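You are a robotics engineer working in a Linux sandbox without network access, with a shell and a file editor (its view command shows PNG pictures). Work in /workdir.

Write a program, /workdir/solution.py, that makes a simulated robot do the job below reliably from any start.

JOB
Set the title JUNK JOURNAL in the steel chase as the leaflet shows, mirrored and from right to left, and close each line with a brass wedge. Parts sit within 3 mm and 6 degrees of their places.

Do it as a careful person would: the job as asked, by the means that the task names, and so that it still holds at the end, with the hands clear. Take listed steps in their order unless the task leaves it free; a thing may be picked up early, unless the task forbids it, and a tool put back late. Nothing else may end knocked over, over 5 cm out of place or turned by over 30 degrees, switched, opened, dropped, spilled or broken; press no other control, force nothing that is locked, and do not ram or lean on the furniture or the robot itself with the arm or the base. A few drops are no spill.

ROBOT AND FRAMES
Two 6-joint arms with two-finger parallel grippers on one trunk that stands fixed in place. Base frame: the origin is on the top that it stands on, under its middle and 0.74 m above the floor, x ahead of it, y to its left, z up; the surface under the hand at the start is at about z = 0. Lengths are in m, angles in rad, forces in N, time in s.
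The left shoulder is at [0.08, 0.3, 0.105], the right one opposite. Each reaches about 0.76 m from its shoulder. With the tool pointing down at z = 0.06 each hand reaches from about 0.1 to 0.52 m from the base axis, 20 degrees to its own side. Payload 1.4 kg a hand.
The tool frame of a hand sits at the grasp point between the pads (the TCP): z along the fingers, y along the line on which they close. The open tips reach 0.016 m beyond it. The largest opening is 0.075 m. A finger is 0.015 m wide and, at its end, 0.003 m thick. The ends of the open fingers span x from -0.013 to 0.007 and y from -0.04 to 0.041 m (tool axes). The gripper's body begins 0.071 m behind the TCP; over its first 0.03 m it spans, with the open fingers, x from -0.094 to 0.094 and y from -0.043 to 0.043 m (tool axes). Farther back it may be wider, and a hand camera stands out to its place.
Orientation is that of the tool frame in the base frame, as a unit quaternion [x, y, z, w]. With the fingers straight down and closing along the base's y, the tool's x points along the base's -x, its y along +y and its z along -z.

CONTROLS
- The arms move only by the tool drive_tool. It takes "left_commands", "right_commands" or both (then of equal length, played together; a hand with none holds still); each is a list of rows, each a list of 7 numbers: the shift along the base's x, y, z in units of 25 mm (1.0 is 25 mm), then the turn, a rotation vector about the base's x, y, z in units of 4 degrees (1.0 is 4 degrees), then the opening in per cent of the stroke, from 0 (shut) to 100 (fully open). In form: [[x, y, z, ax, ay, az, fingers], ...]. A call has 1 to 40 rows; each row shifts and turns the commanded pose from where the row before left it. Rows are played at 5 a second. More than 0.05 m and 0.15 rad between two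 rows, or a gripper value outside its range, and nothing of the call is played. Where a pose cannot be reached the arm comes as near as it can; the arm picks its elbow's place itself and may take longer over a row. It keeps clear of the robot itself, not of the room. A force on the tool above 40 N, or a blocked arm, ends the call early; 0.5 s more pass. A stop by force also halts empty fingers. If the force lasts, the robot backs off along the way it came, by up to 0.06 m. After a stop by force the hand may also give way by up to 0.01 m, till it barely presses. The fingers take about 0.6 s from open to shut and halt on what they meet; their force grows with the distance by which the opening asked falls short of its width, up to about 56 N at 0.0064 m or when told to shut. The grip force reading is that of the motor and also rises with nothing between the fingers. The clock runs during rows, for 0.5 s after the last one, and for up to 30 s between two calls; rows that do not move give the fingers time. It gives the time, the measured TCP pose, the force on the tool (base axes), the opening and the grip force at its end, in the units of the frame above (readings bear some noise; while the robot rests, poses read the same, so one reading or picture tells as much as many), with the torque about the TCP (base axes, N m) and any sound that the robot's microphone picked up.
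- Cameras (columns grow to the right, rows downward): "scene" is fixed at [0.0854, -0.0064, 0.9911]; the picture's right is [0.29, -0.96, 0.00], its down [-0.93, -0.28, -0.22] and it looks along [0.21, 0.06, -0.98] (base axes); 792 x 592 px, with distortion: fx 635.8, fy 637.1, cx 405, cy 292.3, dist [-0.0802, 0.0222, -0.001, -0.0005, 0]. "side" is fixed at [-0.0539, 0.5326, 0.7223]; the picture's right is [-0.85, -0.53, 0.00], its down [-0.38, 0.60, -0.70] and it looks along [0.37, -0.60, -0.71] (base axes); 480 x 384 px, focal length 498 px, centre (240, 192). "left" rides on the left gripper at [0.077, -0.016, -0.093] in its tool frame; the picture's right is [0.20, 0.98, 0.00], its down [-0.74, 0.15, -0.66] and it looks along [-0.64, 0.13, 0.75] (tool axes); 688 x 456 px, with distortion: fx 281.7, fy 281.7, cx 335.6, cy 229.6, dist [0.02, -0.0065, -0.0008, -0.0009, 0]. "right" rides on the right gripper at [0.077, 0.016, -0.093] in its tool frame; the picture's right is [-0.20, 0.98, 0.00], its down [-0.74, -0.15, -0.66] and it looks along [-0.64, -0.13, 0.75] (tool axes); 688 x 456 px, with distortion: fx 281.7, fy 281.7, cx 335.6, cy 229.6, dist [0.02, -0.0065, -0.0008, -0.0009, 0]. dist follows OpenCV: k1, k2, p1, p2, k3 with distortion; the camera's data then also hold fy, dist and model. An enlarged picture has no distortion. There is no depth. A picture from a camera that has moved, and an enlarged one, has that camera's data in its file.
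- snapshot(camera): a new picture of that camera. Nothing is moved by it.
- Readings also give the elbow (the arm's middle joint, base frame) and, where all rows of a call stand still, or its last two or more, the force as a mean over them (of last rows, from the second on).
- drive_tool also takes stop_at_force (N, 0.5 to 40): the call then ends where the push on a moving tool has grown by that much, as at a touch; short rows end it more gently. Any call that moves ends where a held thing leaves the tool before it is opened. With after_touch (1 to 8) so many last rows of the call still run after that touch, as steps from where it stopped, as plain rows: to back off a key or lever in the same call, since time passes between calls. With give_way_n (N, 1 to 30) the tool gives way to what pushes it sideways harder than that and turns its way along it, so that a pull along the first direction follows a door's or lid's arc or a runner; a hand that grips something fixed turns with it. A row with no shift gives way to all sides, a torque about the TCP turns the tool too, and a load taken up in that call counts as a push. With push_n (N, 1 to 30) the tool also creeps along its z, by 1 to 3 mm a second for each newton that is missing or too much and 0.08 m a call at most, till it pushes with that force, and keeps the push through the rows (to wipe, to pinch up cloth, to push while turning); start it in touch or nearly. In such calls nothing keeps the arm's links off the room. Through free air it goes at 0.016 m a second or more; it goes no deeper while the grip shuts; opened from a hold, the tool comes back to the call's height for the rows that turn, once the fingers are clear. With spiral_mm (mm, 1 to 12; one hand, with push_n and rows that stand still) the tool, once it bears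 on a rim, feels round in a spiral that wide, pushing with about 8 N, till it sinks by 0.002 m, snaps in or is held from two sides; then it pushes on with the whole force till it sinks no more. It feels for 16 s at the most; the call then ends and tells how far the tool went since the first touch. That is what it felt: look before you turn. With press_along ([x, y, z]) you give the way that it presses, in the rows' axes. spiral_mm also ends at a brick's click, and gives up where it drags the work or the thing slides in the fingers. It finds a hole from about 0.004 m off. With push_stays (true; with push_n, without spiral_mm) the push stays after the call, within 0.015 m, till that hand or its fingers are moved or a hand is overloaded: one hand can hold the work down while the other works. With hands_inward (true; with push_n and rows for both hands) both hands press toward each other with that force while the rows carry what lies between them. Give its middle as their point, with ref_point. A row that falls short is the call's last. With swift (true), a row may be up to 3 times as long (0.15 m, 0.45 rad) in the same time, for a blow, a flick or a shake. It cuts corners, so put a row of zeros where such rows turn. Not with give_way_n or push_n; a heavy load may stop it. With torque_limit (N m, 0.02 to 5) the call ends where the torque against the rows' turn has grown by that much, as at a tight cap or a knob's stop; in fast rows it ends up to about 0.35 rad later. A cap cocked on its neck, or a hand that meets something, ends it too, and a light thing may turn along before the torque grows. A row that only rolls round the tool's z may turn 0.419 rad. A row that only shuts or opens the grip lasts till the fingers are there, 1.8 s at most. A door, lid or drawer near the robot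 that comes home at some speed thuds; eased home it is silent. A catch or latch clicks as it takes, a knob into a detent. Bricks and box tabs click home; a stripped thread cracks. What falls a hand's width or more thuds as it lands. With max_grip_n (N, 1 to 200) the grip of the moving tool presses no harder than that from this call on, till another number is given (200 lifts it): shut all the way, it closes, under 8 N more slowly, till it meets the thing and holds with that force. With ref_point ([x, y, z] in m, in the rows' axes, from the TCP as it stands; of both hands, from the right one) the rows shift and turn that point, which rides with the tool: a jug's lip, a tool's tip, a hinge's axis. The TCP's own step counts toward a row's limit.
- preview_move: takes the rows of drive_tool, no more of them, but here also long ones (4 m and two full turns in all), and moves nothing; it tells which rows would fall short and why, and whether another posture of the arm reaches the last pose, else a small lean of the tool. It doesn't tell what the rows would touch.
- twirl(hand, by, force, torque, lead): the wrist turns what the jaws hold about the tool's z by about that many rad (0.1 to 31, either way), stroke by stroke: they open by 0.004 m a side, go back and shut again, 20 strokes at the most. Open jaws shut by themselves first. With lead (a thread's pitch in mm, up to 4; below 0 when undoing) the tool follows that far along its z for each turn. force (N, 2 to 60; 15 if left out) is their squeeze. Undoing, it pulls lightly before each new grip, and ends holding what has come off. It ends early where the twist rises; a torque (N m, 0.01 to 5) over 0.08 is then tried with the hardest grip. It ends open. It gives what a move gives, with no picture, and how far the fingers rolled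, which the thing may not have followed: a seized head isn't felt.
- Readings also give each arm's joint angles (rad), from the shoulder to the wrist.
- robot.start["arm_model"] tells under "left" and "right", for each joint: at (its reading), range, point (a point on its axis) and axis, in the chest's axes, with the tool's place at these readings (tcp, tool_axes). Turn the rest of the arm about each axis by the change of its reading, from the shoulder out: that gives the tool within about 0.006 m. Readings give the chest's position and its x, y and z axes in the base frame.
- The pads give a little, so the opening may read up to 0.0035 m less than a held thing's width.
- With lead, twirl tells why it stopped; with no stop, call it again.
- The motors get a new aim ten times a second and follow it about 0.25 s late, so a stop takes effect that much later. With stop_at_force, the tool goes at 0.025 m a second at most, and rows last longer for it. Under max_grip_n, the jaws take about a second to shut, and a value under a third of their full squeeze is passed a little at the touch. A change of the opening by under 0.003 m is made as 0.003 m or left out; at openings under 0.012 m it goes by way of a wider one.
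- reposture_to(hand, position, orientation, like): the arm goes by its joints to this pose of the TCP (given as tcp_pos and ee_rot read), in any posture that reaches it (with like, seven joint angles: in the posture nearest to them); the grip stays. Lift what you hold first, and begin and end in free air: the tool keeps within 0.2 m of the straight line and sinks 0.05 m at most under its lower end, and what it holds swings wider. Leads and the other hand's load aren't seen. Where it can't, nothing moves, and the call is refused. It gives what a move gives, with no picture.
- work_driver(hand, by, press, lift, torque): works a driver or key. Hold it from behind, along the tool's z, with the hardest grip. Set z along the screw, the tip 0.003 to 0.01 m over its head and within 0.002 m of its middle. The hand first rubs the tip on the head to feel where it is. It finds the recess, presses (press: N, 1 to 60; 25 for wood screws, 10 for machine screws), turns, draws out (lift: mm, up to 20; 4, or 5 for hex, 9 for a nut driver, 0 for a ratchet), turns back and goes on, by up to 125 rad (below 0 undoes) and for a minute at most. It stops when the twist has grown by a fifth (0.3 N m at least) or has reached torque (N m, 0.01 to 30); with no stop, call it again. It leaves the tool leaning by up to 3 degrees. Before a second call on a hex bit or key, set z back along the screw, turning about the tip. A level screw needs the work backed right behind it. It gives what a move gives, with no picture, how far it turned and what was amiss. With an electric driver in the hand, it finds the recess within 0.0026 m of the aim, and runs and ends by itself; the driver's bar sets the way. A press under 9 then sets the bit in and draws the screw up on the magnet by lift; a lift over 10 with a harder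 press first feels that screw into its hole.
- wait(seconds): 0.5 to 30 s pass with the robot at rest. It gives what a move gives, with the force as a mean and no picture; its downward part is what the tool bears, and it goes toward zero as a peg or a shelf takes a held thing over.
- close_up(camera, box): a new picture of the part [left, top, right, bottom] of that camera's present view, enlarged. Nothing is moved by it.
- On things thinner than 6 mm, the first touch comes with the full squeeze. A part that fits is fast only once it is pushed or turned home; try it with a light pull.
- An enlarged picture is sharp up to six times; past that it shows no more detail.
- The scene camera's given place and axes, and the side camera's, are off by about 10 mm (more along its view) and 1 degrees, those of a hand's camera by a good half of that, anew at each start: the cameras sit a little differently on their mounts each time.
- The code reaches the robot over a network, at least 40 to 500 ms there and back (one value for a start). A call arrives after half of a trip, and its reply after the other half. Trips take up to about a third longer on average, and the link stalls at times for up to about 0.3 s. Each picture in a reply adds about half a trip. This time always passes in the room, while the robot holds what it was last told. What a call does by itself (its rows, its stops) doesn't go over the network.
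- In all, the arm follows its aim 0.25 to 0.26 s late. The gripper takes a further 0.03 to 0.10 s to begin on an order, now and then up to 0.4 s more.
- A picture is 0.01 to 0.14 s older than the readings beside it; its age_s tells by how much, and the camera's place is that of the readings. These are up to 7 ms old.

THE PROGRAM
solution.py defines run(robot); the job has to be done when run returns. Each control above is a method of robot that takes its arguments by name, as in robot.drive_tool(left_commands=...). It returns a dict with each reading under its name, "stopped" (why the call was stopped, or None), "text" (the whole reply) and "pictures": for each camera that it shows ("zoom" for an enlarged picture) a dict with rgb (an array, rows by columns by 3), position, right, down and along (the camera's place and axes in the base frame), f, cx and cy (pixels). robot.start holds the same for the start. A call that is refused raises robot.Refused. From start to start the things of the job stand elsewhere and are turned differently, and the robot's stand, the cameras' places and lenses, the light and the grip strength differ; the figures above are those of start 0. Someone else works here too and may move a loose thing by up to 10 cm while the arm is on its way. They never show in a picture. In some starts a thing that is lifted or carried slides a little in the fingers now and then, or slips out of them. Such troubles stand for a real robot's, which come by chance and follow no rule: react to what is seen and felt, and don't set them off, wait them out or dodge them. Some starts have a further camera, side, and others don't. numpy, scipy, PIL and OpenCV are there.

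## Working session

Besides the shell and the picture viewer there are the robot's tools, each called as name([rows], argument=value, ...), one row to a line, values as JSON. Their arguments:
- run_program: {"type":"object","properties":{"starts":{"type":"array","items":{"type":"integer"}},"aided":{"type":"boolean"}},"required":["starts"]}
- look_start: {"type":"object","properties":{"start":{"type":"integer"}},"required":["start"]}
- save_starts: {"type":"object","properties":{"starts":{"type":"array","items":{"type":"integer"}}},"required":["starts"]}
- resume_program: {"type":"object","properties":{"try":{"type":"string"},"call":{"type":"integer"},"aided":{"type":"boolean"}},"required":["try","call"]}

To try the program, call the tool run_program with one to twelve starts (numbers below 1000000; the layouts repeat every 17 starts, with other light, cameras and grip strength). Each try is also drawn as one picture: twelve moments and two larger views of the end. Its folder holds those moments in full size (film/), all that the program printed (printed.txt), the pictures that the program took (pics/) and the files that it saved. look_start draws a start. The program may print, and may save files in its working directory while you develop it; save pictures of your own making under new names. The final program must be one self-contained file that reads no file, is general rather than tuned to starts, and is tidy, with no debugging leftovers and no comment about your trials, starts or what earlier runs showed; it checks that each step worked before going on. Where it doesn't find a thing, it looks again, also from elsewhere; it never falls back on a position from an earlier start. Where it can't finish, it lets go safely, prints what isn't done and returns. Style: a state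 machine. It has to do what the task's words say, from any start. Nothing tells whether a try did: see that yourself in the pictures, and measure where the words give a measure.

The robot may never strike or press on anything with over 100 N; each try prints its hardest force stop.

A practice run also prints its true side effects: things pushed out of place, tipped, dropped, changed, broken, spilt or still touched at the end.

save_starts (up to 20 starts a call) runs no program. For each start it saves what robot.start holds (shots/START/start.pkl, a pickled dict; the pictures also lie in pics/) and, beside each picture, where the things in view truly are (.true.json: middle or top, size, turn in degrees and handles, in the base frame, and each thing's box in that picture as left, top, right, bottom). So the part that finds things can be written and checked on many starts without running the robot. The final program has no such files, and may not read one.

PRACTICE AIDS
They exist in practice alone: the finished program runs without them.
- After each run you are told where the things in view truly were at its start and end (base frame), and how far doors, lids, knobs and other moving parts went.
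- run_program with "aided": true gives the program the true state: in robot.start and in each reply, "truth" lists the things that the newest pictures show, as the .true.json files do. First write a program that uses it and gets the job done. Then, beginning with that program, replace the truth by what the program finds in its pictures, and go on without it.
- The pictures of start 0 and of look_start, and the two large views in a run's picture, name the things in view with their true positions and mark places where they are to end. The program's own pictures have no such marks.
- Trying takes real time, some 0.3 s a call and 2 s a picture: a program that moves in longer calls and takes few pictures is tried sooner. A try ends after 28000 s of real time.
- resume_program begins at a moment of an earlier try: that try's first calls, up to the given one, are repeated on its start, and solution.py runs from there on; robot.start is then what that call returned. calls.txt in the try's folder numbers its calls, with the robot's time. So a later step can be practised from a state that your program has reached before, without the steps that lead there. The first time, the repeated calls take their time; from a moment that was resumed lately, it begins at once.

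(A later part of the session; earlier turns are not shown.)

run_program(starts=[110,111,112,113,114,115,116,117,118,120,121,125], aided=true)

```text
start 110: the program ran to its end; ended at 825 s after 402 calls; force stops 0; side effects: none; picture: runs/020_start110/film.png
truly, at the start (base frame, m): type chase middle [0.332, -0.027, 0.008], turned -89.0 degrees; letter j block middle [0.342, -0.201, 0.012], turned 11.0 degrees; letter u block middle [0.394, 0.233, 0.012], turned 81.0 degrees; letter n block middle [0.408, -0.198, 0.012], turned -74.0 degrees; letter k block middle [0.194, 0.147, 0.012], turned -113.0 degrees; brass wedge middle [0.098, -0.022, 0.011], turned -179.0 degrees; letter j block middle [0.429, 0.018, 0.012], turned -18.0 degrees; letter o block middle [0.427, -0.266, 0.012], turned -15.0 degrees; letter u block middle [0.229, -0.113, 0.012], turned -17.0 degrees; letter r block middle [0.433, 0.116, 0.012], turned -10.0 degrees; letter n block middle [0.302, 0.133, 0.012], turned -36.0 degrees; letter a block middle [0.159, -0.122, 0.012], turned 102.0 degrees; letter l block middle [0.194, 0.09, 0.012], turned 5.0 degrees; brass wedge middle [0.227, -0.2, 0.011], turned -166.0 degrees; purple ticket pack middle [0.207, 0.395, 0.007], turned -87.0 degrees; green ticket pack middle [0.207, 0.469, 0.007], turned -94.0 degrees
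truly, at the end (base frame, m): type chase middle [0.332, -0.027, 0.008], turned -89.0 degrees; letter j block middle [0.304, -0.098, 0.019], turned -89.0 degrees; letter u block middle [0.303, -0.057, 0.019], turned -89.0 degrees; letter n block middle [0.362, -0.027, 0.019], turned -88.0 degrees; letter k block middle [0.362, -0.005, 0.019], turned -88.0 degrees; brass wedge middle [0.301, 0.044, 0.018], turned -89.0 degrees; letter j block middle [0.363, -0.065, 0.019], turned -88.0 degrees; letter o block middle [0.304, -0.078, 0.019], turned 91.0 degrees; letter u block middle [0.363, -0.048, 0.019], turned -88.0 degrees; letter r block middle [0.303, -0.038, 0.019], turned -89.0 degrees; letter n block middle [0.302, -0.017, 0.019], turned -89.0 degrees; letter a block middle [0.302, 0.006, 0.019], turned -89.0 degrees; letter l block middle [0.301, 0.027, 0.019], turned -89.0 degrees; brass wedge middle [0.361, 0.013, 0.018], turned -88.0 degrees; page rest middle [0.07, -0.562, 0.006], turned -90.0 degrees; music section middle [0.0, -0.562, 0.013], turned -89.0 degrees
Both lines are set and wedged.
robot time 825 cpu 44 pics 183 calls 402

start 111: the program ran to its end; ended at 955 s after 471 calls; force stops 0; side effects: none; picture: runs/020_start111/film.png
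truly, at the start (base frame, m): type chase middle [0.381, -0.413, 0.008], turned -88.0 degrees; letter j block middle [0.292, -0.636, 0.012], turned 50.0 degrees; letter u block middle [0.363, -0.565, 0.012], turned -89.0 degrees; letter n block middle [0.488, -0.582, 0.012], turned -55.0 degrees; letter k block middle [0.317, -0.234, 0.012], turned 16.0 degrees; brass wedge middle [0.212, -0.634, 0.011], turned -47.0 degrees; letter j block middle [0.278, -0.152, 0.012], turned -15.0 degrees; letter o block middle [0.3, -0.707, 0.012], turned -101.0 degrees; letter u block middle [0.494, -0.414, 0.012], turned -123.0 degrees; letter r block middle [0.501, -0.299, 0.012], turned 167.0 degrees; letter n block middle [0.205, -0.522, 0.012], turned -108.0 degrees; letter a block middle [0.256, -0.403, 0.012], turned -64.0 degrees; letter l block middle [0.467, -0.184, 0.012], turned -16.0 degrees; brass wedge middle [0.156, -0.585, 0.011], turned 59.0 degrees; orange ticket pack middle [0.257, 0.241, 0.007], turned -83.0 degrees; ticket rack middle [0.377, 0.13, 0.023], turned -90.0 degrees
truly, at the end (base frame, m): type chase middle [0.381, -0.413, 0.008], turned -88.0 degrees; letter j block middle [0.412, -0.451, 0.019], turned -88.0 degrees; letter u block middle [0.411, -0.433, 0.019], turned -88.0 degrees; letter n block middle [0.35, -0.404, 0.019], turned -88.0 degrees; letter k block middle [0.41, -0.391, 0.019], turned -88.0 degrees; brass wedge middle [0.41, -0.374, 0.018], turned 92.0 degrees; letter j block middle [0.353, -0.485, 0.019], turned -88.0 degrees; letter o block middle [0.352, -0.465, 0.019], turned -88.0 degrees; letter u block middle [0.352, -0.444, 0.019], turned -88.0 degrees; letter r block middle [0.352, -0.425, 0.019], turned -88.0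 degrees; letter n block middle [0.411, -0.413, 0.019], turned 92.0 degrees; letter a block middle [0.35, -0.381, 0.019], turned -89.0 degrees; letter l block middle [0.349, -0.36, 0.019], turned -89.0 degrees; brass wedge middle [0.349, -0.343, 0.018], turned -89.0 degrees; orange ticket pack middle [0.257, 0.241, 0.007], turned -83.0 degrees; marbled section middle [0.05, -0.924, 0.013], turned -89.0 degrees
approach: K isn't where it was seen
carry: stopped in row 1 (right hand): the held thing left the tool; the commanded pose is now the measured one
lower: the part doesn't enter the slot
inspect: a part doesn't sit in its place
Both lines are set and wedged.
robot time 955 cpu 67 pics 236 calls 471

start 112: the program ran to its end; ended at 1217 s after 544 calls; force stops 0; side effects: none; picture: runs/020_start112/film.png
truly, at the start (base frame, m): type chase middle [0.366, 0.0, 0.008], turned -88.0 degrees; letter j block middle [0.172, -0.135, 0.012], turned -11.0 degrees; letter u block middle [0.467, 0.201, 0.012], turned 121.0 degrees; letter n block middle [0.491, -0.007, 0.012], turned -179.0 degrees; letter k block middle [0.501, -0.232, 0.012], turned 98.0 degrees; brass wedge middle [0.307, -0.171, 0.011], turned 7.0 degrees; letter j block middle [0.218, 0.086, 0.012], turned 87.0 degrees; letter o block middle [0.22, -0.101, 0.012], turned -168.0 degrees; letter u block middle [0.213, -0.041, 0.012], turned 74.0 degrees; letter r block middle [0.132, 0.165, 0.012], turned -77.0 degrees; letter n block middle [0.249, 0.034, 0.012], turned 92.0 degrees; letter a block middle [0.352, -0.177, 0.012], turned 111.0 degrees; letter l block middle [0.397, 0.235, 0.012], turned 143.0 degrees; brass wedge middle [0.399, -0.156, 0.011],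 turned 98.0 degrees; purple ticket pack middle [0.257, 0.345, 0.007], turned -87.0 degrees; green ticket pack middle [0.257, 0.419, 0.007], turned -94.0 degrees
truly, at the end (base frame, m): type chase middle [0.366, 0.0, 0.008], turned -88.0 degrees; letter j block middle [0.398, -0.038, 0.019], turned -88.0 degrees; letter u block middle [0.337, -0.03, 0.019], turned -87.0 degrees; letter n block middle [0.336, 0.009, 0.019], turned 93.0 degrees; letter k block middle [0.395, 0.022, 0.019], turned -87.0 degrees; brass wedge middle [0.332, 0.069, 0.018], turned 93.0 degrees; letter j block middle [0.339, -0.072, 0.019], turned -87.0 degrees; letter o block middle [0.338, -0.053, 0.019], turned -87.0 degrees; letter u block middle [0.397, -0.02, 0.019], turned -88.0 degrees; letter r block middle [0.336, -0.011, 0.019], turned -87.0 degrees; letter n block middle [0.396, 0.0, 0.019], turned 93.0 degrees; letter a block middle [0.334, 0.032, 0.019], turned -88.0 degrees; letter l block middle [0.334, 0.053, 0.019], turned -88.0 degrees; brass wedge middle [0.394, 0.041, 0.018], turned 93.0 degrees; marbled section middle [0.05, -0.524, 0.013], turned -89.0 degrees; music section middle [0.05, -0.612, 0.013], turned -89.0 degrees
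lower: the part doesn't enter the slot
lower: the part doesn't enter the slot
approach: J isn't where it was seen
Both lines are set and wedged.
robot time 1217 cpu 63 pics 246 calls 544

start 113: the program ran to its end; ended at 1090 s after 518 calls; force stops 0; side effects: none; picture: runs/020_start113/film.png
truly, at the start (base frame, m): type chase middle [0.387, -0.312, 0.008], turned -87.0 degrees; letter j block middle [0.246, -0.602, 0.012], turned -96.0 degrees; letter u block middle [0.362, -0.481, 0.012], turned 140.0 degrees; letter n block middle [0.42, -0.489, 0.012], turned 92.0 degrees; letter k block middle [0.5, -0.308, 0.012], turned -100.0 degrees; brass wedge middle [0.163, -0.386, 0.011], turned 180.0 degrees; letter j block middle [0.233, -0.16, 0.012], turned 94.0 degrees; letter o block middle [0.239, -0.547, 0.012], turned 125.0 degrees; letter u block middle [0.254, -0.376, 0.012], turned -177.0 degrees; letter r block middle [0.393, -0.125, 0.012], turned 149.0 degrees; letter n block middle [0.265, -0.696, 0.012], turned 15.0 degrees; letter a block middle [0.283, -0.437, 0.012], turned -35.0 degrees; letter l block middle [0.441, -0.532, 0.012], turned 18.0 degrees; brass wedge middle [0.236, -0.493, 0.011], turned 116.0 degrees; ticket rack middle [0.377, 0.23, 0.023], turned -90.0 degrees; keeper bar middle [0.48, 0.23, 0.011], turned -88.0 degrees
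truly, at the end (base frame, m): type chase middle [0.387, -0.312, 0.008], turned -87.0 degrees; letter j block middle [0.361, -0.384, 0.019], turned -87.0 degrees; letter u block middle [0.358, -0.342, 0.019], turned -88.0 degrees; letter n block middle [0.357, -0.303, 0.019], turned -88.0 degrees; letter k block middle [0.416, -0.29, 0.019], turned -87.0 degrees; brass wedge middle [0.165, -0.388, 0.011], turned 173.0 degrees; letter j block middle [0.419, -0.35, 0.019], turned -87.0 degrees; letter o block middle [0.36, -0.365, 0.019], turned 93.0 degrees; letter u block middle [0.418, -0.332, 0.019], turned -87.0 degrees; letter r block middle [0.358, -0.323, 0.019], turned -88.0 degrees; letter n block middle [0.417, -0.311, 0.019], turned 93.0 degrees; letter a block middle [0.356, -0.28, 0.019], turned -88.0 degrees; letter l block middle [0.355, -0.258, 0.019], turned -87.0 degrees; brass wedge middle [0.415, -0.272, 0.018], turned -87.0 degrees; marbled section middle [0.05, -0.824, 0.013], turned -89.0 degrees; blue ticket pack middle [0.257, 0.267, 0.007], turned -92.0 degrees
lower: the part doesn't enter the slot
grasp: the fingers don't come down beside W
grasp: the fingers don't come down beside W
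grasp: the fingers don't come down beside W
grasp: the fingers don't come down beside W
grasp: the fingers don't come down beside W
grasp: the fingers don't come down beside W
grasp: the fingers don't come down beside W
grasp: the fingers don't come down beside W
grasp: the fingers don't come down beside W
grasp: the fingers don't come down beside W
grasp: the fingers don't come down beside W
grasp: the fingers don't come down beside W
grasp: the fingers don't come down beside W
grasp: the fingers don't come down beside W
Not set: W of JOURNAL
robot time 1090 cpu 36 pics 235 calls 518

start 114: the program ran to its end; ended at 891 s after 415 calls; force stops 0; side effects: none; picture: runs/020_start114/film.png
truly, at the start (base frame, m): type chase middle [0.353, 0.062, 0.008], turned -77.0 degrees; letter j block middle [0.328, -0.294, 0.012], turned -43.0 degrees; letter u block middle [0.171, 0.213, 0.012], turned 74.0 degrees; letter n block middle [0.454, -0.255, 0.012], turned -174.0 degrees; letter k block middle [0.463, -0.162, 0.012], turned 47.0 degrees; brass wedge middle [0.082, -0.146, 0.011], turned -38.0 degrees; letter j block middle [0.31, 0.237, 0.012], turned 167.0 degrees; letter o block middle [0.49, -0.02, 0.012], turned 164.0 degrees; letter u block middle [0.487, 0.093, 0.012], turned 77.0 degrees; letter r block middle [0.244, 0.249, 0.012], turned 75.0 degrees; letter n block middle [0.499, -0.079, 0.012], turned -123.0 degrees; letter a block middle [0.378, -0.199, 0.012], turned 145.0 degrees; letter l block middle [0.506, 0.249, 0.012], turned -75.0 degrees; brass wedge middle [0.267, -0.195, 0.011], turned -121.0 degrees; purple ticket pack middle [0.257, 0.395, 0.007], turned -87.0 degrees; green ticket pack middle [0.257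, 0.469, 0.007], turned -94.0 degrees
truly, at the end (base frame, m): type chase middle [0.353, 0.062, 0.008], turned -77.0 degrees; letter j block middle [0.34, -0.013, 0.019], turned -77.0 degrees; letter u block middle [0.387, 0.048, 0.019], turned -77.0 degrees; letter n block middle [0.321, 0.066, 0.019], turned -77.0 degrees; letter k block middle [0.377, 0.089, 0.019], turned -77.0 degrees; brass wedge middle [0.373, 0.106, 0.018], turned -77.0 degrees; letter j block middle [0.391, 0.031, 0.019], turned -77.0 degrees; letter o block middle [0.335, 0.006, 0.019], turned 103.0 degrees; letter u block middle [0.33, 0.027, 0.019], turned -77.0 degrees; letter r block middle [0.326, 0.046, 0.019], turned -77.0 degrees; letter n block middle [0.382, 0.068, 0.019], turned -77.0 degrees; letter a block middle [0.316, 0.088, 0.019], turned -77.0 degrees; letter l block middle [0.311, 0.109, 0.019], turned -77.0 degrees; brass wedge middle [0.307, 0.125, 0.018], turned -77.0 degrees; music section middle [0.05, -0.562, 0.013], turned -89.0 degrees; page rest middle [0.12, -0.562, 0.006], turned -90.0 degrees
approach: N isn't where it was seen
lower: the part doesn't enter the slot
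Both lines are set and wedged.
robot time 891 cpu 32 pics 172 calls 415

start 115: the program ran to its end; ended at 845 s after 447 calls; force stops 0; side effects: none; picture: runs/020_start115/film.png
truly, at the start (base frame, m): type chase middle [0.389, -0.005, 0.008], turned 1.0 degrees; letter j block middle [0.337, -0.097, 0.012], turned -110.0 degrees; letter u block middle [0.257, 0.198, 0.012], turned -135.0 degrees; letter n block middle [0.29, -0.33, 0.012], turned -140.0 degrees; letter k block middle [0.337, 0.221, 0.012], turned -10.0 degrees; brass wedge middle [0.402, -0.379, 0.011], turned -115.0 degrees; letter j block middle [0.166, 0.041, 0.012], turned 155.0 degrees; letter o block middle [0.354, -0.214, 0.012], turned -158.0 degrees; letter u block middle [0.308, 0.151, 0.012], turned -87.0 degrees; letter r block middle [0.364, 0.1, 0.012], turned -124.0 degrees; letter n block middle [0.233, -0.088, 0.012], turned 155.0 degrees; letter a block middle [0.145, -0.1, 0.012], turned -132.0 degrees; letter l block middle [0.29, -0.141, 0.012], turned -15.0 degrees; brass wedge middle [0.445, -0.139, 0.011], turned -112.0 degrees; purple ticket pack middle [0.257, 0.295, 0.007], turned -87.0 degrees; green ticket pack middle [0.257, 0.369, 0.007], turned -94.0 degrees
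truly, at the end (base frame, m): type chase middle [0.389, -0.005, 0.008], turned 1.0 degrees; letter j block middle [0.428, 0.026, 0.019], turned 1.0 degrees; letter u block middle [0.257, 0.198, 0.012], turned -135.0 degrees; letter n block middle [0.29, -0.33, 0.012], turned -140.0 degrees; letter k block middle [0.368, 0.025, 0.019], turned 1.0 degrees; brass wedge middle [0.349, 0.025, 0.018], turned -179.0 degrees; letter j block middle [0.461, -0.033, 0.019], turned 1.0 degrees; letter o block middle [0.353, -0.218, 0.012], turned -179.0 degrees; letter u block middle [0.41, 0.026, 0.019], turned 1.0 degrees; letter r block middle [0.364, 0.1, 0.012], turned -124.0 degrees; letter n block middle [0.389, 0.026, 0.019], turned -179.0 degrees; letter a block middle [0.145, -0.1, 0.012], turned -132.0 degrees; letter l block middle [0.29, -0.141, 0.012], turned -15.0 degrees; brass wedge middle [0.445, -0.139, 0.011], turned -112.0 degrees; marbled section middle [0.05, -0.574, 0.013], turned -89.0 degrees; moth section middle [0.19, -0.574, 0.013], turned -91.0 degrees
line_up: the part doesn't come in line with the slot
line_up: the part doesn't come in line with the slot
line_up: the part doesn't come in line with the slot
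line_up: the part doesn't come in line with the slot
line_up: the part doesn't come in line with the slot
line_up: the part doesn't come in line with the slot
line_up: the part doesn't come in line with the slot
line_up: the part doesn't come in line with the slot
line_up: the part doesn't come in line with the slot
line_up: the part doesn't come in line with the slot
line_up: the part doesn't come in line with the slot
line_up: the part doesn't come in line with the slot
line_up: the part doesn't come in line with the slot
line_up: the part doesn't come in line with the slot
Not set: O of JOURNAL, U of JOURNAL, R of JOURNAL, N of JOURNAL, A of JOURNAL, L of JOURNAL, W of JOURNAL
robot time 845 cpu 36 pics 202 calls 447

start 116: the program ran to its end; ended at 943 s after 466 calls; force stops 0; side effects: none; picture: runs/020_start116/film.png
truly, at the start (base frame, m): type chase middle [0.38, -0.331, 0.008], turned -87.0 degrees; letter j block middle [0.239, -0.5, 0.012], turned 6.0 degrees; letter u block middle [0.488, -0.342, 0.012], turned -178.0 degrees; letter n block middle [0.346, -0.557, 0.012], turned 82.0 degrees; letter k block middle [0.215, -0.158, 0.012], turned -174.0 degrees; brass wedge middle [0.277, -0.54, 0.011], turned -29.0 degrees; letter j block middle [0.496, -0.237, 0.012], turned 137.0 degrees; letter o block middle [0.46, -0.126, 0.012], turned -3.0 degrees; letter u block middle [0.106, -0.12, 0.012], turned -124.0 degrees; letter r block middle [0.245, -0.232, 0.012], turned 81.0 degrees; letter n block middle [0.155, -0.481, 0.012], turned -80.0 degrees; letter a block middle [0.262, -0.356, 0.012], turned 68.0 degrees; letter l block middle [0.196, -0.057, 0.012], turned -157.0 degrees; brass wedge middle [0.22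, -0.439, 0.011], turned -179.0 degrees; ticket rack middle [0.377, 0.23, 0.023], turned -90.0 degrees; keeper bar middle [0.48, 0.23, 0.011], turned -88.0 degrees
truly, at the end (base frame, m): type chase middle [0.38, -0.331, 0.008], turned -87.0 degrees; letter j block middle [0.412, -0.368, 0.019], turned -87.0 degrees; letter u block middle [0.351, -0.36, 0.019], turned -87.0 degrees; letter n block middle [0.41, -0.33, 0.019], turned -87.0 degrees; letter k block middle [0.409, -0.308, 0.019], turned -87.0 degrees; brass wedge middle [0.277, -0.54, 0.011], turned -29.0 degrees; letter j block middle [0.354, -0.402, 0.019], turned -87.0 degrees; letter o block middle [0.352, -0.382, 0.019], turned -87.0 degrees; letter u block middle [0.411, -0.35, 0.019], turned -87.0 degrees; letter r block middle [0.35, -0.34, 0.019], turned -87.0 degrees; letter n block middle [0.248, -0.447, 0.013], turned -36.0 degrees; letter a block middle [0.262, -0.356, 0.012], turned 68.0 degrees; letter l block middle [0.196, -0.057, 0.012], turned -157.0 degrees; brass wedge middle [0.408, -0.289, 0.018], turned -87.0 degrees; orange ticket pack middle [0.257, 0.341, 0.007], turned -83.0 degrees; marbled section middle [0.05, -0.824, 0.013], turned -89.0 degrees
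approach: R isn't where it was seen
carry: stopped in row 13 (right hand): the held thing left the tool; the commanded pose is now the measured one
examine: out of reach
choose: no N is in reach
choose: no N is in reach
choose: no N is in reach
Not set: N of JOURNAL, A of JOURNAL, L of JOURNAL, W of JOURNAL
robot time 943 cpu 148 pics 263 calls 466

start 117: the program ran to its end; ended at 1001 s after 432 calls; force stops 0; side effects: none; picture: runs/020_start117/film.png
truly, at the start (base frame, m): type chase middle [0.383, 0.0, 0.008], turned -92.0 degrees; letter j block middle [0.412, -0.265, 0.012], turned 71.0 degrees; letter u block middle [0.242, 0.134, 0.012], turned 167.0 degrees; letter n block middle [0.231, -0.047, 0.012], turned 22.0 degrees; letter k block middle [0.298, 0.143, 0.012], turned -57.0 degrees; brass wedge middle [0.192, -0.18, 0.011], turned -49.0 degrees; letter j block middle [0.396, 0.169, 0.012], turned 132.0 degrees; letter o block middle [0.191, 0.046, 0.012], turned -164.0 degrees; letter u block middle [0.459, 0.253, 0.012], turned 14.0 degrees; letter r block middle [0.38, 0.233, 0.012], turned -24.0 degrees; letter n block middle [0.498, -0.037, 0.012], turned 57.0 degrees; letter a block middle [0.203, -0.099, 0.012], turned 81.0 degrees; letter l block middle [0.49, -0.125, 0.012], turned 147.0 degrees; brass wedge middle [0.279, -0.184, 0.011], turned 73.0 degrees; purple ticket pack middle [0.257, 0.395, 0.007], turned -87.0 degrees; green ticket pack middle [0.257, 0.469, 0.007], turned -94.0 degrees
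truly, at the end (base frame, m): type chase middle [0.383, 0.0, 0.008], turned -92.0 degrees; letter j block middle [0.411, -0.04, 0.019], turned -92.0 degrees; letter u block middle [0.352, -0.028, 0.019], turned -93.0 degrees; letter n block middle [0.413, -0.002, 0.019], turned 88.0 degrees; letter k block middle [0.414, 0.02, 0.019], turned -92.0 degrees; brass wedge middle [0.414, 0.038, 0.018], turned -93.0 degrees; letter j block middle [0.35, -0.069, 0.019], turned -93.0 degrees; letter o block middle [0.351, -0.05, 0.019], turned -93.0 degrees; letter u block middle [0.412, -0.023, 0.019], turned -92.0 degrees; letter r block middle [0.353, -0.009, 0.019], turned -93.0 degrees; letter n block middle [0.354, 0.011, 0.019], turned 87.0 degrees; letter a block middle [0.355, 0.034, 0.019], turned -93.0 degrees; letter l block middle [0.355, 0.055, 0.019], turned -93.0 degrees; brass wedge middle [0.356, 0.071, 0.018], turned 88.0 degrees; music section middle [0.05, -0.562, 0.013], turned -89.0 degrees; page rest middle [0.12, -0.562, 0.006], turned -90.0 degrees
lower: the part doesn't enter the slot
Both lines are set and wedged.
robot time 1001 cpu 43 pics 194 calls 432

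start 118: the program ran to its end; ended at 275 s after 196 calls; force stops 0; side effects: none; picture: runs/020_start118/film.png
truly, at the start (base frame, m): type chase middle [0.394, -0.02, 0.008], turned -96.0 degrees; letter j block middle [0.389, -0.263, 0.012], turned 162.0 degrees; letter u block middle [0.233, 0.096, 0.012], turned -98.0 degrees; letter n block middle [0.35, -0.229, 0.012], turned 1.0 degrees; letter k block middle [0.247, 0.003, 0.012], turned 161.0 degrees; brass wedge middle [0.291, -0.138, 0.011], turned 36.0 degrees; letter j block middle [0.347, 0.148, 0.012], turned -47.0 degrees; letter o block middle [0.266, -0.073, 0.012], turned -161.0 degrees; letter u block middle [0.49, 0.206, 0.012], turned 60.0 degrees; letter r block middle [0.355, 0.284, 0.012], turned 17.0 degrees; letter n block middle [0.307, -0.291, 0.012], turned -158.0 degrees; letter a block middle [0.504, -0.069, 0.012], turned 52.0 degrees; letter l block middle [0.222, 0.055, 0.012], turned -77.0 degrees; brass wedge middle [0.247, -0.205, 0.011], turned 12.0 degrees; purple ticket pack middle [0.257, 0.345, 0.007], turned -87.0 degrees; green ticket pack middle [0.257, 0.419, 0.007], turned -94.0 degrees
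truly, at the end (base frame, m): type chase middle [0.394, -0.02, 0.008], turned -96.0 degrees; letter j block middle [0.389, -0.263, 0.012], turned 162.0 degrees; letter u block middle [0.233, 0.096, 0.012], turned -98.0 degrees; letter n block middle [0.35, -0.229, 0.012], turned 1.0 degrees; letter k block middle [0.247, 0.003, 0.012], turned 161.0 degrees; brass wedge middle [0.291, -0.138, 0.011], turned 36.0 degrees; letter j block middle [0.347, 0.148, 0.012], turned -47.0 degrees; letter o block middle [0.266, -0.073, 0.012], turned -161.0 degrees; letter u block middle [0.49, 0.206, 0.012], turned 60.0 degrees; letter r block middle [0.355, 0.284, 0.012], turned 17.0 degrees; letter n block middle [0.307, -0.291, 0.012], turned -158.0 degrees; letter a block middle [0.504, -0.069, 0.012], turned 52.0 degrees; letter l block middle [0.222, 0.055, 0.012], turned -77.0 degrees; brass wedge middle [0.247, -0.205, 0.011], turned 12.0 degrees; marbled section middle [0.05, -0.524, 0.013], turned -89.0 degrees; music section middle [0.05, -0.612, 0.013], turned -89.0 degrees
approach: J isn't where it was seen
approach: J isn't where it was seen
approach: J isn't where it was seen
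approach: J isn't where it was seen
approach: J isn't where it was seen
approach: J isn't where it was seen
approach: J isn't where it was seen
approach: J isn't where it was seen
approach: J isn't where it was seen
approach: J isn't where it was seen
approach: J isn't where it was seen
approach: J isn't where it was seen
approach: J isn't where it was seen
approach: J isn't where it was seen
Not set: J of JUNK, U of JUNK, N of JUNK, K of JUNK, W of JUNK, J of JOURNAL, O of JOURNAL, U of JOURNAL, R of JOURNAL, N of JOURNAL, A of JOURNAL, L of JOURNAL, W of JOURNAL
robot time 275 cpu 80 pics 160 calls 196

start 120: the program ran to its end; ended at 256 s after 131 calls; force stops 0; side effects: none; picture: runs/020_start120/film.png
truly, at the start (base frame, m): type chase middle [0.401, 0.037, 0.008], turned 172.0 degrees; letter j block middle [0.183, 0.096, 0.012], turned -50.0 degrees; letter u block middle [0.22, 0.244, 0.012], turned 68.0 degrees; letter n block middle [0.19, -0.157, 0.012], turned -13.0 degrees; letter k block middle [0.437, 0.269, 0.012], turned 79.0 degrees; brass wedge middle [0.376, -0.217, 0.011], turned 25.0 degrees; letter j block middle [0.294, 0.174, 0.012], turned -176.0 degrees; letter o block middle [0.308, -0.159, 0.012], turned 127.0 degrees; letter u block middle [0.429, 0.176, 0.012], turned 74.0 degrees; letter r block middle [0.297, 0.267, 0.012], turned 66.0 degrees; letter n block middle [0.476, 0.166, 0.012], turned -163.0 degrees; letter a block middle [0.399, -0.147, 0.012], turned -18.0 degrees; letter l block middle [0.187, 0.012, 0.012], turned 114.0 degrees; brass wedge middle [0.286, -0.269, 0.011], turned 64.0 degrees; purple ticket pack middle [0.257, 0.395, 0.007], turned -87.0 degrees; green ticket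 pack middle [0.257, 0.469, 0.007], turned -94.0 degrees
truly, at the end (base frame, m): type chase middle [0.328, 0.048, 0.008], turned 172.0 degrees; letter j block middle [0.183, 0.096, 0.012], turned -50.0 degrees; letter u block middle [0.22, 0.244, 0.012], turned 68.0 degrees; letter n block middle [0.19, -0.157, 0.012], turned -13.0 degrees; letter k block middle [0.437, 0.269, 0.012], turned 79.0 degrees; brass wedge middle [0.376, -0.217, 0.011], turned 25.0 degrees; letter j block middle [0.294, 0.174, 0.012], turned -176.0 degrees; letter o block middle [0.308, -0.159, 0.012], turned 127.0 degrees; letter u block middle [0.429, 0.176, 0.012], turned 74.0 degrees; letter r block middle [0.297, 0.267, 0.012], turned 66.0 degrees; letter n block middle [0.476, 0.166, 0.012], turned -163.0 degrees; letter a block middle [0.399, -0.147, 0.012], turned -18.0 degrees; letter l block middle [0.187, 0.012, 0.012], turned 114.0 degrees; brass wedge middle [0.286, -0.269, 0.011], turned 64.0 degrees; music section middle [0.05, -0.562, 0.013], turned -89.0 degrees; marbled section middle [0.05, -0.474, 0.013], turned -89.0 degrees
approach: J isn't where it was seen
approach: J isn't where it was seen
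approach: J isn't where it was seen
approach: J isn't where it was seen
approach: J isn't where it was seen
approach: J isn't where it was seen
approach: J isn't where it was seen
approach: J isn't where it was seen
approach: J isn't where it was seen
approach: J isn't where it was seen
approach: J isn't where it was seen
approach: J isn't where it was seen
approach: J isn't where it was seen
approach: J isn't where it was seen
Not set: J of JUNK, U of JUNK, N of JUNK, K of JUNK, W of JUNK, J of JOURNAL, O of JOURNAL, U of JOURNAL, R of JOURNAL, N of JOURNAL, A of JOURNAL, L of JOURNAL, W of JOURNAL
robot time 256 cpu 37 pics 95 calls 131

start 121: the program ran to its end; ended at 655 s after 321 calls; force stops 0; side effects: none; picture: runs/020_start121/film.png
truly, at the start (base frame, m): type chase middle [0.378, -0.223, 0.008], turned -89.0 degrees; letter j block middle [0.277, -0.26, 0.012], turned -45.0 degrees; letter u block middle [0.234, -0.176, 0.012], turned -39.0 degrees; letter n block middle [0.434, -0.491, 0.012], turned 15.0 degrees; letter k block middle [0.492, -0.256, 0.012], turned -56.0 degrees; brass wedge middle [0.259, -0.471, 0.011], turned 136.0 degrees; letter j block middle [0.148, 0.053, 0.012], turned -94.0 degrees; letter o block middle [0.335, -0.449, 0.012], turned -59.0 degrees; letter u block middle [0.204, -0.421, 0.012], turned 120.0 degrees; letter r block middle [0.155, -0.101, 0.012], turned -46.0 degrees; letter n block middle [0.476, -0.327, 0.012], turned 169.0 degrees; letter a block middle [0.451, -0.432, 0.012], turned -145.0 degrees; letter l block middle [0.473, -0.203, 0.012], turned 54.0 degrees; brass wedge middle [0.305, -0.369, 0.011], turned 24.0 degrees; ticket rack middle [0.377, 0.33, 0.023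], turned -90.0 degrees; keeper bar middle [0.48, 0.33, 0.011], turned -88.0 degrees
truly, at the end (base frame, m): type chase middle [0.378, -0.223, 0.008], turned -89.0 degrees; letter j block middle [0.35, -0.294, 0.019], turned -89.0 degrees; letter u block middle [0.408, -0.244, 0.019], turned -89.0 degrees; letter n block middle [0.408, -0.223, 0.019], turned 91.0 degrees; letter k block middle [0.407, -0.202, 0.019], turned -89.0 degrees; brass wedge middle [0.347, -0.153, 0.018], turned -89.0 degrees; letter j block middle [0.409, -0.262, 0.019], turned -89.0 degrees; letter o block middle [0.349, -0.275, 0.019], turned -89.0 degrees; letter u block middle [0.349, -0.253, 0.019], turned -89.0 degrees; letter r block middle [0.348, -0.235, 0.019], turned -89.0 degrees; letter n block middle [0.347, -0.213, 0.019], turned 91.0 degrees; letter a block middle [0.347, -0.19, 0.019], turned -89.0 degrees; letter l block middle [0.347, -0.169, 0.019], turned -89.0 degrees; brass wedge middle [0.407, -0.183, 0.018], turned 91.0 degrees; marbled section middle [0.05, -0.724, 0.013], turned -89.0 degrees; moth section middle [0.19, -0.724, 0.013], turned -91.0 degrees
Both lines are set and wedged.
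robot time 655 cpu 28 pics 143 calls 321

start 125: the program ran to its end; ended at 1113 s after 436 calls; force stops 0; side effects: none; picture: runs/020_start125/film.png
truly, at the start (base frame, m): type chase middle [0.45, -0.019, 0.008], turned 89.0 degrees; letter j block middle [0.279, -0.032, 0.012], turned -129.0 degrees; letter u block middle [0.359, 0.162, 0.012], turned 40.0 degrees; letter n block middle [0.466, -0.2, 0.012], turned -5.0 degrees; letter k block middle [0.292, 0.166, 0.012], turned -24.0 degrees; brass wedge middle [0.252, -0.17, 0.011], turned 158.0 degrees; letter j block middle [0.418, 0.263, 0.012], turned 169.0 degrees; letter o block middle [0.322, -0.022, 0.012], turned -180.0 degrees; letter u block middle [0.27, 0.259, 0.012], turned 122.0 degrees; letter r block middle [0.417, 0.172, 0.012], turned -109.0 degrees; letter n block middle [0.341, 0.031, 0.012], turned -124.0 degrees; letter a block middle [0.366, -0.209, 0.012], turned -7.0 degrees; letter l block middle [0.188, -0.151, 0.012], turned -19.0 degrees; brass wedge middle [0.302, -0.074, 0.011], turned 115.0 degrees; purple ticket pack middle [0.257, 0.345, 0.007], turned -87.0 degrees; green ticket pack middle [0.257, 0.419, 0.007], turned -94.0 degrees
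truly, at the end (base frame, m): type chase middle [0.45, -0.019, 0.008], turned 89.0 degrees; letter j block middle [0.482, 0.051, 0.019], turned 89.0 degrees; letter u block middle [0.481, 0.01, 0.019], turned 90.0 degrees; letter n block middle [0.48, -0.03, 0.019], turned 89.0 degrees; letter k block middle [0.42, -0.04, 0.019], turned 89.0 degrees; brass wedge middle [0.479, -0.09, 0.018], turned 90.0 degrees; letter j block middle [0.421, 0.02, 0.019], turned 89.0 degrees; letter o block middle [0.481, 0.031, 0.019], turned 90.0 degrees; letter u block middle [0.421, 0.002, 0.019], turned 89.0 degrees; letter r block middle [0.48, -0.009, 0.019], turned 89.0 degrees; letter n block middle [0.42, -0.019, 0.019], turned -91.0 degrees; letter a block middle [0.48, -0.053, 0.019], turned 89.0 degrees; letter l block middle [0.48, -0.074, 0.019], turned 89.0 degrees; brass wedge middle [0.42, -0.059, 0.018], turned 89.0 degrees; marbled section middle [0.05, -0.524, 0.013], turned -89.0 degrees; music section middle [0.05, -0.612, 0.013], turned -89.0 degrees
lower: the part doesn't enter the slot
Both lines are set and wedged.
robot time 1113 cpu 36 pics 195 calls 436
```

```bash
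cd /workdir && head -90 runs/020_start118/log.txt | cut -c1-260
```

```text
   0.0 == find_chase 0 left cpu 0 call 0
   9.6    pic 1 find_chase C 0.56/1.00 call 3
   9.6    pic 2 find_chase C 1.00/1.00 call 4
   9.6 == calibrate 0 right cpu 2 call 4
  18.3 fingers True [ 79.9  17.7 -87.8 -29.3 -36.2  97.2]
  18.3    pic 3 calibrate C 0.84/1.00 call 6
  18.3    pic 4 calibrate C 1.00/0.79 call 7
  18.3 chase True [384.2 -12.9  -0.1   0.1  -0.1 -96.3] ekf [384.1 -12.9 -96.3] off [ -4.3   1.5   1.6  35.9 -18.5  29.5]
  22.4    pic 5 calibrate C 0.91/0.83 call 9
  22.4 chase True [384.4 -13.3   0.4   0.2  -0.  -96.1] ekf [383.9 -13.  -96. ] off [ -4.8   8.   -3.   39.1 -23.7  21.3]
  27.2    pic 6 calibrate C 0.94/0.87 call 11
  27.2 chase True [385.1 -13.5   0.5   0.1  -0.1 -96.4] ekf [384.  -13.2 -96.2] off [ -4.3   9.1  -3.5  42.  -24.5  25. ]
  30.7    pic 7 calibrate C 1.00/0.93 call 13
  30.7 chase True [382.3 -14.3  -0.6   0.3  -0.2 -96.1] ekf [382.7 -13.9 -96.1] off [ -4.4   7.7  -1.8  44.3 -25.4  21.9]
  34.6    pic 8 calibrate C 0.96/1.00 call 15
  34.6 chase True [382.3 -12.7   2.6   0.2   0.5 -95.8] ekf [381.3 -14.3 -95.9] off [ -4.8   1.9  11.   39.7 -29.3  18.8]
  34.6 == survey 0 right cpu 3 call 15
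  42.5    pic 9 survey C 0.53/1.00 call 17
  42.5    pic 10 survey  call 18
  42.5    pic 11 survey R 0.67/1.00 U 0.53/1.00 call 19
  42.5    pic 12 survey O 0.96/1.00 L 0.52/1.00 call 20
  42.5    pic 13 survey K 0.88/1.00 L 0.58/1.00 call 21
  42.5    pic 14 survey L 0.89/1.00 W 0.58/1.00 call 22
  42.5    pic 15 survey N 0.90/1.00 L 0.64/1.00 call 23
  42.5    pic 16 survey W 0.98/1.00 L 0.32/1.00 call 24
  42.5    pic 17 survey N 0.83/1.00 L 0.61/1.00 call 25
  42.5    pic 18 survey J 0.84/1.00 W 0.49/1.00 call 26
  42.5    pic 19 survey U 0.54/1.00 L 0.38/1.00 call 27
  42.5    pic 20 survey A 0.93/1.00 W 0.65/1.00 call 28
  42.5    pic 21 survey W 0.39/1.00 L 0.16/1.00 call 29
  42.5    pic 22 survey W 0.98/1.00 J 0.36/1.00 call 30
  42.5    pic 23 survey W 0.35/1.00 J 0.19/1.00 call 31
  42.5    pic 24 survey W 0.54/1.29 J 0.31/1.00 call 32
  42.5    pic 25 survey W 0.62/1.00 L 0.20/1.00 call 33
  42.5    pic 26 survey W 0.55/1.00 L 0.35/1.00 call 34
  42.5    pic 27 survey W 0.64/1.00 J 0.18/1.00 call 35
  42.5    pic 28 survey W 0.31/1.00 L 0.17/1.00 call 36
  42.5    pic 29 survey W 0.33/1.00 J 0.15/1.00 call 37
  42.5    pic 30 survey W 0.35/1.00 J 0.13/1.00 call 38
  42.5    pic 31 survey W 0.24/1.00 call 39
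  42.5    pic 32 survey W 0.48/0.74 L 0.39/0.76 call 40
  42.5    pic 33 survey W 0.45/1.00 call 41
  42.5    pic 34 survey W 0.35/1.00 L 0.14/1.00 call 42
  42.5    pic 35 survey C 1.00/1.00 call 43
  42.5    pic 36 survey  call 44
  42.5    pic 37 survey U 0.95/1.00 J 0.72/1.00 call 45
  42.5    pic 38 survey R 0.98/1.00 L 0.75/1.00 call 46
  42.5    pic 39 survey J 1.00/1.00 W 0.86/1.00 call 47
  42.5    pic 40 survey W 0.94/1.00 J 0.40/1.00 call 48
  42.5    pic 41 survey N 0.96/1.00 K 0.75/1.00 call 49
  42.5    pic 42 survey W 0.97/1.00 J 0.47/1.00 call 50
  42.5    pic 43 survey A 0.99/1.00 W 0.75/1.00 call 51
  42.5    pic 44 survey N 0.96/1.00 K 0.69/1.00 call 52
  42.5    pic 45 survey O 1.00/1.00 W 0.70/1.00 call 53
  42.5    pic 46 survey J 0.99/1.00 W 0.65/1.00 call 54
  42.5    pic 47 survey W 0.78/1.00 L 0.29/1.00 call 55
  42.5    pic 48 survey K 0.99/1.00 W 0.77/1.00 call 56
  42.5    pic 49 survey W 0.43/1.00 L 0.30/1.00 call 57
  42.5    pic 50 survey U 0.99/1.00 W 0.77/1.00 call 58
  42.5 LOOSE O0(278,-75,0|20) K0(259,-1,0|161) L0(233,52,0|-76) N0(321,-292,0|23) W0(262,-210,0|12) N0(366,-232,0|1) J0(406,-266,0|164) A0(514,-66,0|52) W0(306,-143,0|36) U0(478,214,0|60) R0(341,292,0|17) J0(377,-258,0|162) W0(281,-133,0|36) N0(338,-225,0|1) W
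  42.5 == choose 0 right cpu 33 call 58
  42.5 PLAN J right cost 0.0 final from [ 406.2 -266.3    0.     0.     0.   164. ] hold [  -0.5    0.   -26.2   -0.    -0.  -180. ] open 41
  42.5 == approach 0 right cpu 33 call 58
  80.7 PRINT approach: J isn't where it was seen
  80.7    pic 51 approach J 0.11/0.74 call 60
  80.7 == survey 0 right cpu 33 call 60
  86.0    pic 52 survey C 0.52/1.00 call 62
  86.0    pic 53 survey  call 63
  86.0    pic 54 survey N 0.80/1.00 L 0.60/1.00 call 64
  86.0    pic 55 survey J 0.84/1.00 W 0.50/1.00 call 65
  86.0    pic 56 survey A 0.94/1.00 W 0.62/1.00 call 66
  86.0    pic 57 survey C 1.00/1.00 call 67
  86.0    pic 58 survey  call 68
  86.0 LOOSE R0(341,292,0|17) O0(278,-75,0|20) K0(259,-1,0|161) L0(233,52,0|-76) W0(262,-210,0|12) N0(321,-292,0|23) N0(366,-232,0|1) J0(406,-266,0|164) U0(220,101,0|-97) A0(515,-67,0|52) W0(306,-143,0|36) U0(478,214,0|60) J0(377,-258,0|162) missing {} leads [
  86.0 == choose 0 right cpu 36 call 68
  86.0 PLAN J right cost 0.0 final from [ 406.3 -266.4    0.     0.     0.   164. ] hold [  -0.5    0.   -26.2   -0.    -0.  -180. ] open 41
  86.0 == approach 0 right cpu 36 call 68
  94.9 PRINT approach: J isn't where it was seen
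  94.9    pic 59 approach J 0.04/0.53 call 70
  94.9 == survey 0 right cpu 37 call 70
 100.2    pic 60 survey C 0.51/1.00 call 72
 100.2    pic 61 survey  call 73
 100.2    pic 62 survey R 0.70/1.00 U 0.53/1.00 call 74
 100.2    pic 63 survey N 0.82/1.00 L 0.62/1.00 call 75
 100.2    pic 64 survey J 0.84/1.00 W 0.51/1.00 call 76
 100.2    pic 65 survey A 0.92/1.00 W 0.64/1.00 call 77
 100.2    pic 66 survey C 1.00/1.00 call 78
 100.2    pic 67 survey  call 79
 100.2 LOOSE O0(278,-75,0|20) K0(259,-1,0|161) L0(233,52,0|-76) N0(321,-292,0|23) W0(262,-210,0|12) N0(366,-232,0|2) J0(406,-266,0|163) U0(220,101,0|-97) A0(514,-66,0|52) W0(306,-143,0|36) U0(478,214,0|60) R0(341,292,0|17) J0(377,-258,0|162) missing {} leads [
 100.2 == choose 0 right cpu 40 call 79
```

```bash
cd /workdir && head -80 runs/020_start120/log.txt | cut -c1-260
```

```text
   0.0 == find_chase 0 left cpu 0 call 0
   9.9    pic 1 find_chase C 1.00/1.00 call 3
   9.9 == calibrate 0 left cpu 1 call 3
  17.6 fingers True [ 82.4 -16.4 -97.7 -34.1 -27.4  74.2]
  17.6    pic 2 calibrate C 0.88/1.00 call 5
  17.6    pic 3 calibrate C 1.00/0.93 call 6
  17.6 chase True [405.6  31.3  -0.1   0.   -0.  173.6] ekf [405.6  31.3 173.6] off [  2.1  -4.4  -3.2 -10.5 -14.5 -15.1]
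  21.9    pic 4 calibrate C 0.98/0.93 call 8
  21.9 chase True [400.7  33.2   0.9  -0.5   0.4 171.7] ekf [400.2  32.7 171.5] off [ -2.4   5.6  -9.7   7.1 -26.2 -58.8]
  27.0    pic 5 calibrate C 0.97/0.93 call 10
  27.0 chase True [400.9  33.4   0.5  -0.4   0.1 172. ] ekf [399.8  33.3 171.7] off [ -2.2   6.8 -10.8  13.3 -25.8 -55.3]
  31.0    pic 6 calibrate C 0.97/0.98 call 12
  31.0 chase True [398.8  34.7  -0.2  -0.5  -0.  171.9] ekf [398.8  34.  171.7] off [ -2.7   6.5 -10.3  15.9 -27.7 -59.8]
  35.2    pic 7 calibrate C 0.63/0.90 call 14
  35.2 chase True [351.   38.4   2.5   0.6   1.  171.8] ekf [351.   38.4 171.8] off [ -2.7   6.5 -10.3  15.9 -27.7 -59.8]
  35.2 == survey 0 left cpu 2 call 14
  44.1    pic 8 survey C 1.00/1.00 call 16
  44.1    pic 9 survey  call 17
  44.1    pic 10 survey W 0.89/1.00 J 0.43/1.00 call 18
  44.1    pic 11 survey K 0.98/1.00 U 0.61/1.00 call 19
  44.1    pic 12 survey W 0.60/1.00 L 0.44/1.00 call 20
  44.1    pic 13 survey W 0.45/1.00 U 0.21/1.00 call 21
  44.1    pic 14 survey W 0.37/1.00 L 0.23/1.00 call 22
  44.1    pic 15 survey N 0.99/1.00 W 0.88/1.00 call 23
  44.1    pic 16 survey U 0.97/1.00 W 0.68/1.00 call 24
  44.1    pic 17 survey A 0.99/1.00 W 0.72/1.00 call 25
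  44.1    pic 18 survey O 1.00/1.00 W 0.70/1.00 call 26
  44.1    pic 19 survey W 0.36/1.00 J 0.16/1.00 call 27
  44.1    pic 20 survey W 0.36/1.00 L 0.13/1.00 call 28
  44.1    pic 21 survey W 0.64/1.00 L 0.47/1.00 call 29
  44.1    pic 22 survey R 0.98/1.00 W 0.83/1.00 call 30
  44.1    pic 23 survey W 0.55/1.00 A 0.33/1.00 call 31
  44.1    pic 24 survey J 0.97/1.00 W 0.72/1.00 call 32
  44.1    pic 25 survey N 0.95/1.00 W 0.70/1.00 call 33
  44.1    pic 26 survey W 0.56/1.00 U 0.53/1.00 call 34
  44.1    pic 27 survey U 1.00/1.00 W 0.95/1.00 call 35
  44.1    pic 28 survey L 0.86/1.00 W 0.82/1.00 call 36
  44.1    pic 29 survey J 1.00/1.00 W 0.73/1.00 call 37
  44.1    pic 30 survey W 0.56/1.00 J 0.21/1.00 call 38
  44.1    pic 31 survey W 0.90/1.00 L 0.45/1.00 call 39
  44.1 LOOSE W0(398,-229,0|24) K0(461,260,0|78) N0(497,156,0|16) U0(452,167,0|73) A0(420,-158,0|-18) O0(327,-168,0|126) R0(320,259,0|65) J0(317,166,0|-176) N0(210,-167,0|167) U0(242,236,0|67) L0(208,3,0|113) J0(205,88,0|-50) W0(308,-283,0|63) missing {} leads 
  44.1 == choose 0 left cpu 16 call 39
  44.1 PLAN J left cost 0.0 final from [ 316.6  166.4    0.    -0.    -0.  -176.3] hold [  -0.5    0.   -26.2   -0.    -0.  -180. ] open 41
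  44.1 == approach 0 left cpu 16 call 39
  69.8 PRINT approach: J isn't where it was seen
  69.8    pic 32 approach J 0.36/1.00 call 41
  69.8 == survey 0 left cpu 16 call 41
  75.7    pic 33 survey C 1.00/1.00 call 43
  75.7    pic 34 survey  call 44
  75.7    pic 35 survey W 0.30/1.00 J 0.12/1.00 call 45
  75.7    pic 36 survey J 0.97/1.00 W 0.72/1.00 call 46
  75.7 LOOSE W0(398,-229,0|24) K0(461,260,0|78) N0(497,156,0|16) U0(452,167,0|73) A0(420,-158,0|-18) O0(327,-168,0|126) J0(317,166,0|-176) R0(320,259,0|65) N0(210,-167,0|167) U0(242,236,0|67) L0(208,3,0|113) J0(205,88,0|-50) W0(308,-283,0|63) missing {} leads 
  75.7 == choose 0 left cpu 18 call 46
  75.7 PLAN J left cost 0.0 final from [ 316.5  166.4    0.    -0.    -0.  -176.3] hold [  -0.5    0.   -26.2   -0.    -0.  -180. ] open 41
  75.7 == approach 0 left cpu 18 call 46
  83.8 PRINT approach: J isn't where it was seen
  83.8    pic 37 approach J 0.36/1.00 call 48
  83.8 == survey 0 left cpu 18 call 48
  89.7    pic 38 survey C 1.00/1.00 call 50
  89.7    pic 39 survey  call 51
  89.7    pic 40 survey W 0.34/1.00 L 0.15/1.00 call 52
  89.7    pic 41 survey J 0.97/1.00 W 0.72/1.00 call 53
  89.7 LOOSE W0(398,-229,0|24) K0(461,260,0|78) N0(497,156,0|16) U0(452,167,0|73) A0(420,-158,0|-18) O0(327,-168,0|126) R0(320,259,0|65) J0(317,166,0|-176) N0(210,-167,0|167) U0(242,236,0|67) L0(208,3,0|113) J0(205,88,0|-50) W0(308,-283,0|63) missing {} leads 
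  89.7 == choose 0 left cpu 20 call 53
  89.7 PLAN J left cost 0.0 final from [ 316.6  166.4    0.    -0.    -0.  -176.3] hold [  -0.5    0.   -26.2   -0.    -0.  -180. ] open 41
  89.7 == approach 0 left cpu 20 call 53
  97.7 PRINT approach: J isn't where it was seen
  97.7    pic 42 approach J 0.37/1.00 call 55
  97.7 == survey 0 left cpu 20 call 55
 103.6    pic 43 survey C 1.00/1.00 call 57
 103.6    pic 44 survey  call 58
 103.6    pic 45 survey W 0.34/1.00 L 0.15/1.00 call 59
 103.6    pic 46 survey J 0.95/1.00 W 0.74/1.00 call 60
 103.6 LOOSE W0(398,-229,0|24) K0(461,260,0|78) N0(497,156,0|16) U0(452,167,0|73) A0(420,-158,0|-18) O0(327,-168,0|126) R0(320,259,0|65) J0(317,166,0|-176) N0(210,-167,0|167) U0(242,236,0|67) L0(208,3,0|113) J0(205,88,0|-50) W0(308,-283,0|63) missing {} leads 
 103.6 == choose 0 left cpu 21 call 60
 103.6 PLAN J left cost 0.0 final from [ 316.5  166.4    0.    -0.    -0.  -176.3] hold [  -0.5    0.   -26.2   -0.    -0.  -180. ] open 41
 103.6 == approach 0 left cpu 21 call 60
 111.7 PRINT approach: J isn't where it was seen
 111.7    pic 47 approach J 0.36/1.00 call 62
 111.7 == survey 0 left cpu 21 call 62
```

```bash
cd /workdir && cat ovm.py; python ovm.py start118:1,9,35,51 start120:6,7,8,32
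```

```text
import sys,cv2,glob
from dbg import sheet
ims=[]
for a in sys.argv[1:]:
    r,ns=a.split(':');run=sorted(glob.glob('runs/*'+r))[-1]
    ims+=[cv2.imread('%s/ov/%03d.jpg'%(run,int(n))) for n in ns.split(',')]
n=2 if len(ims)<=4 else 3
w=688 if n==2 else 600
ims=[cv2.resize(i,(w,int(w*456/688)),interpolation=cv2.INTER_AREA) for i in ims]
sheet(ims,'ov',min(n,len(ims)))
```

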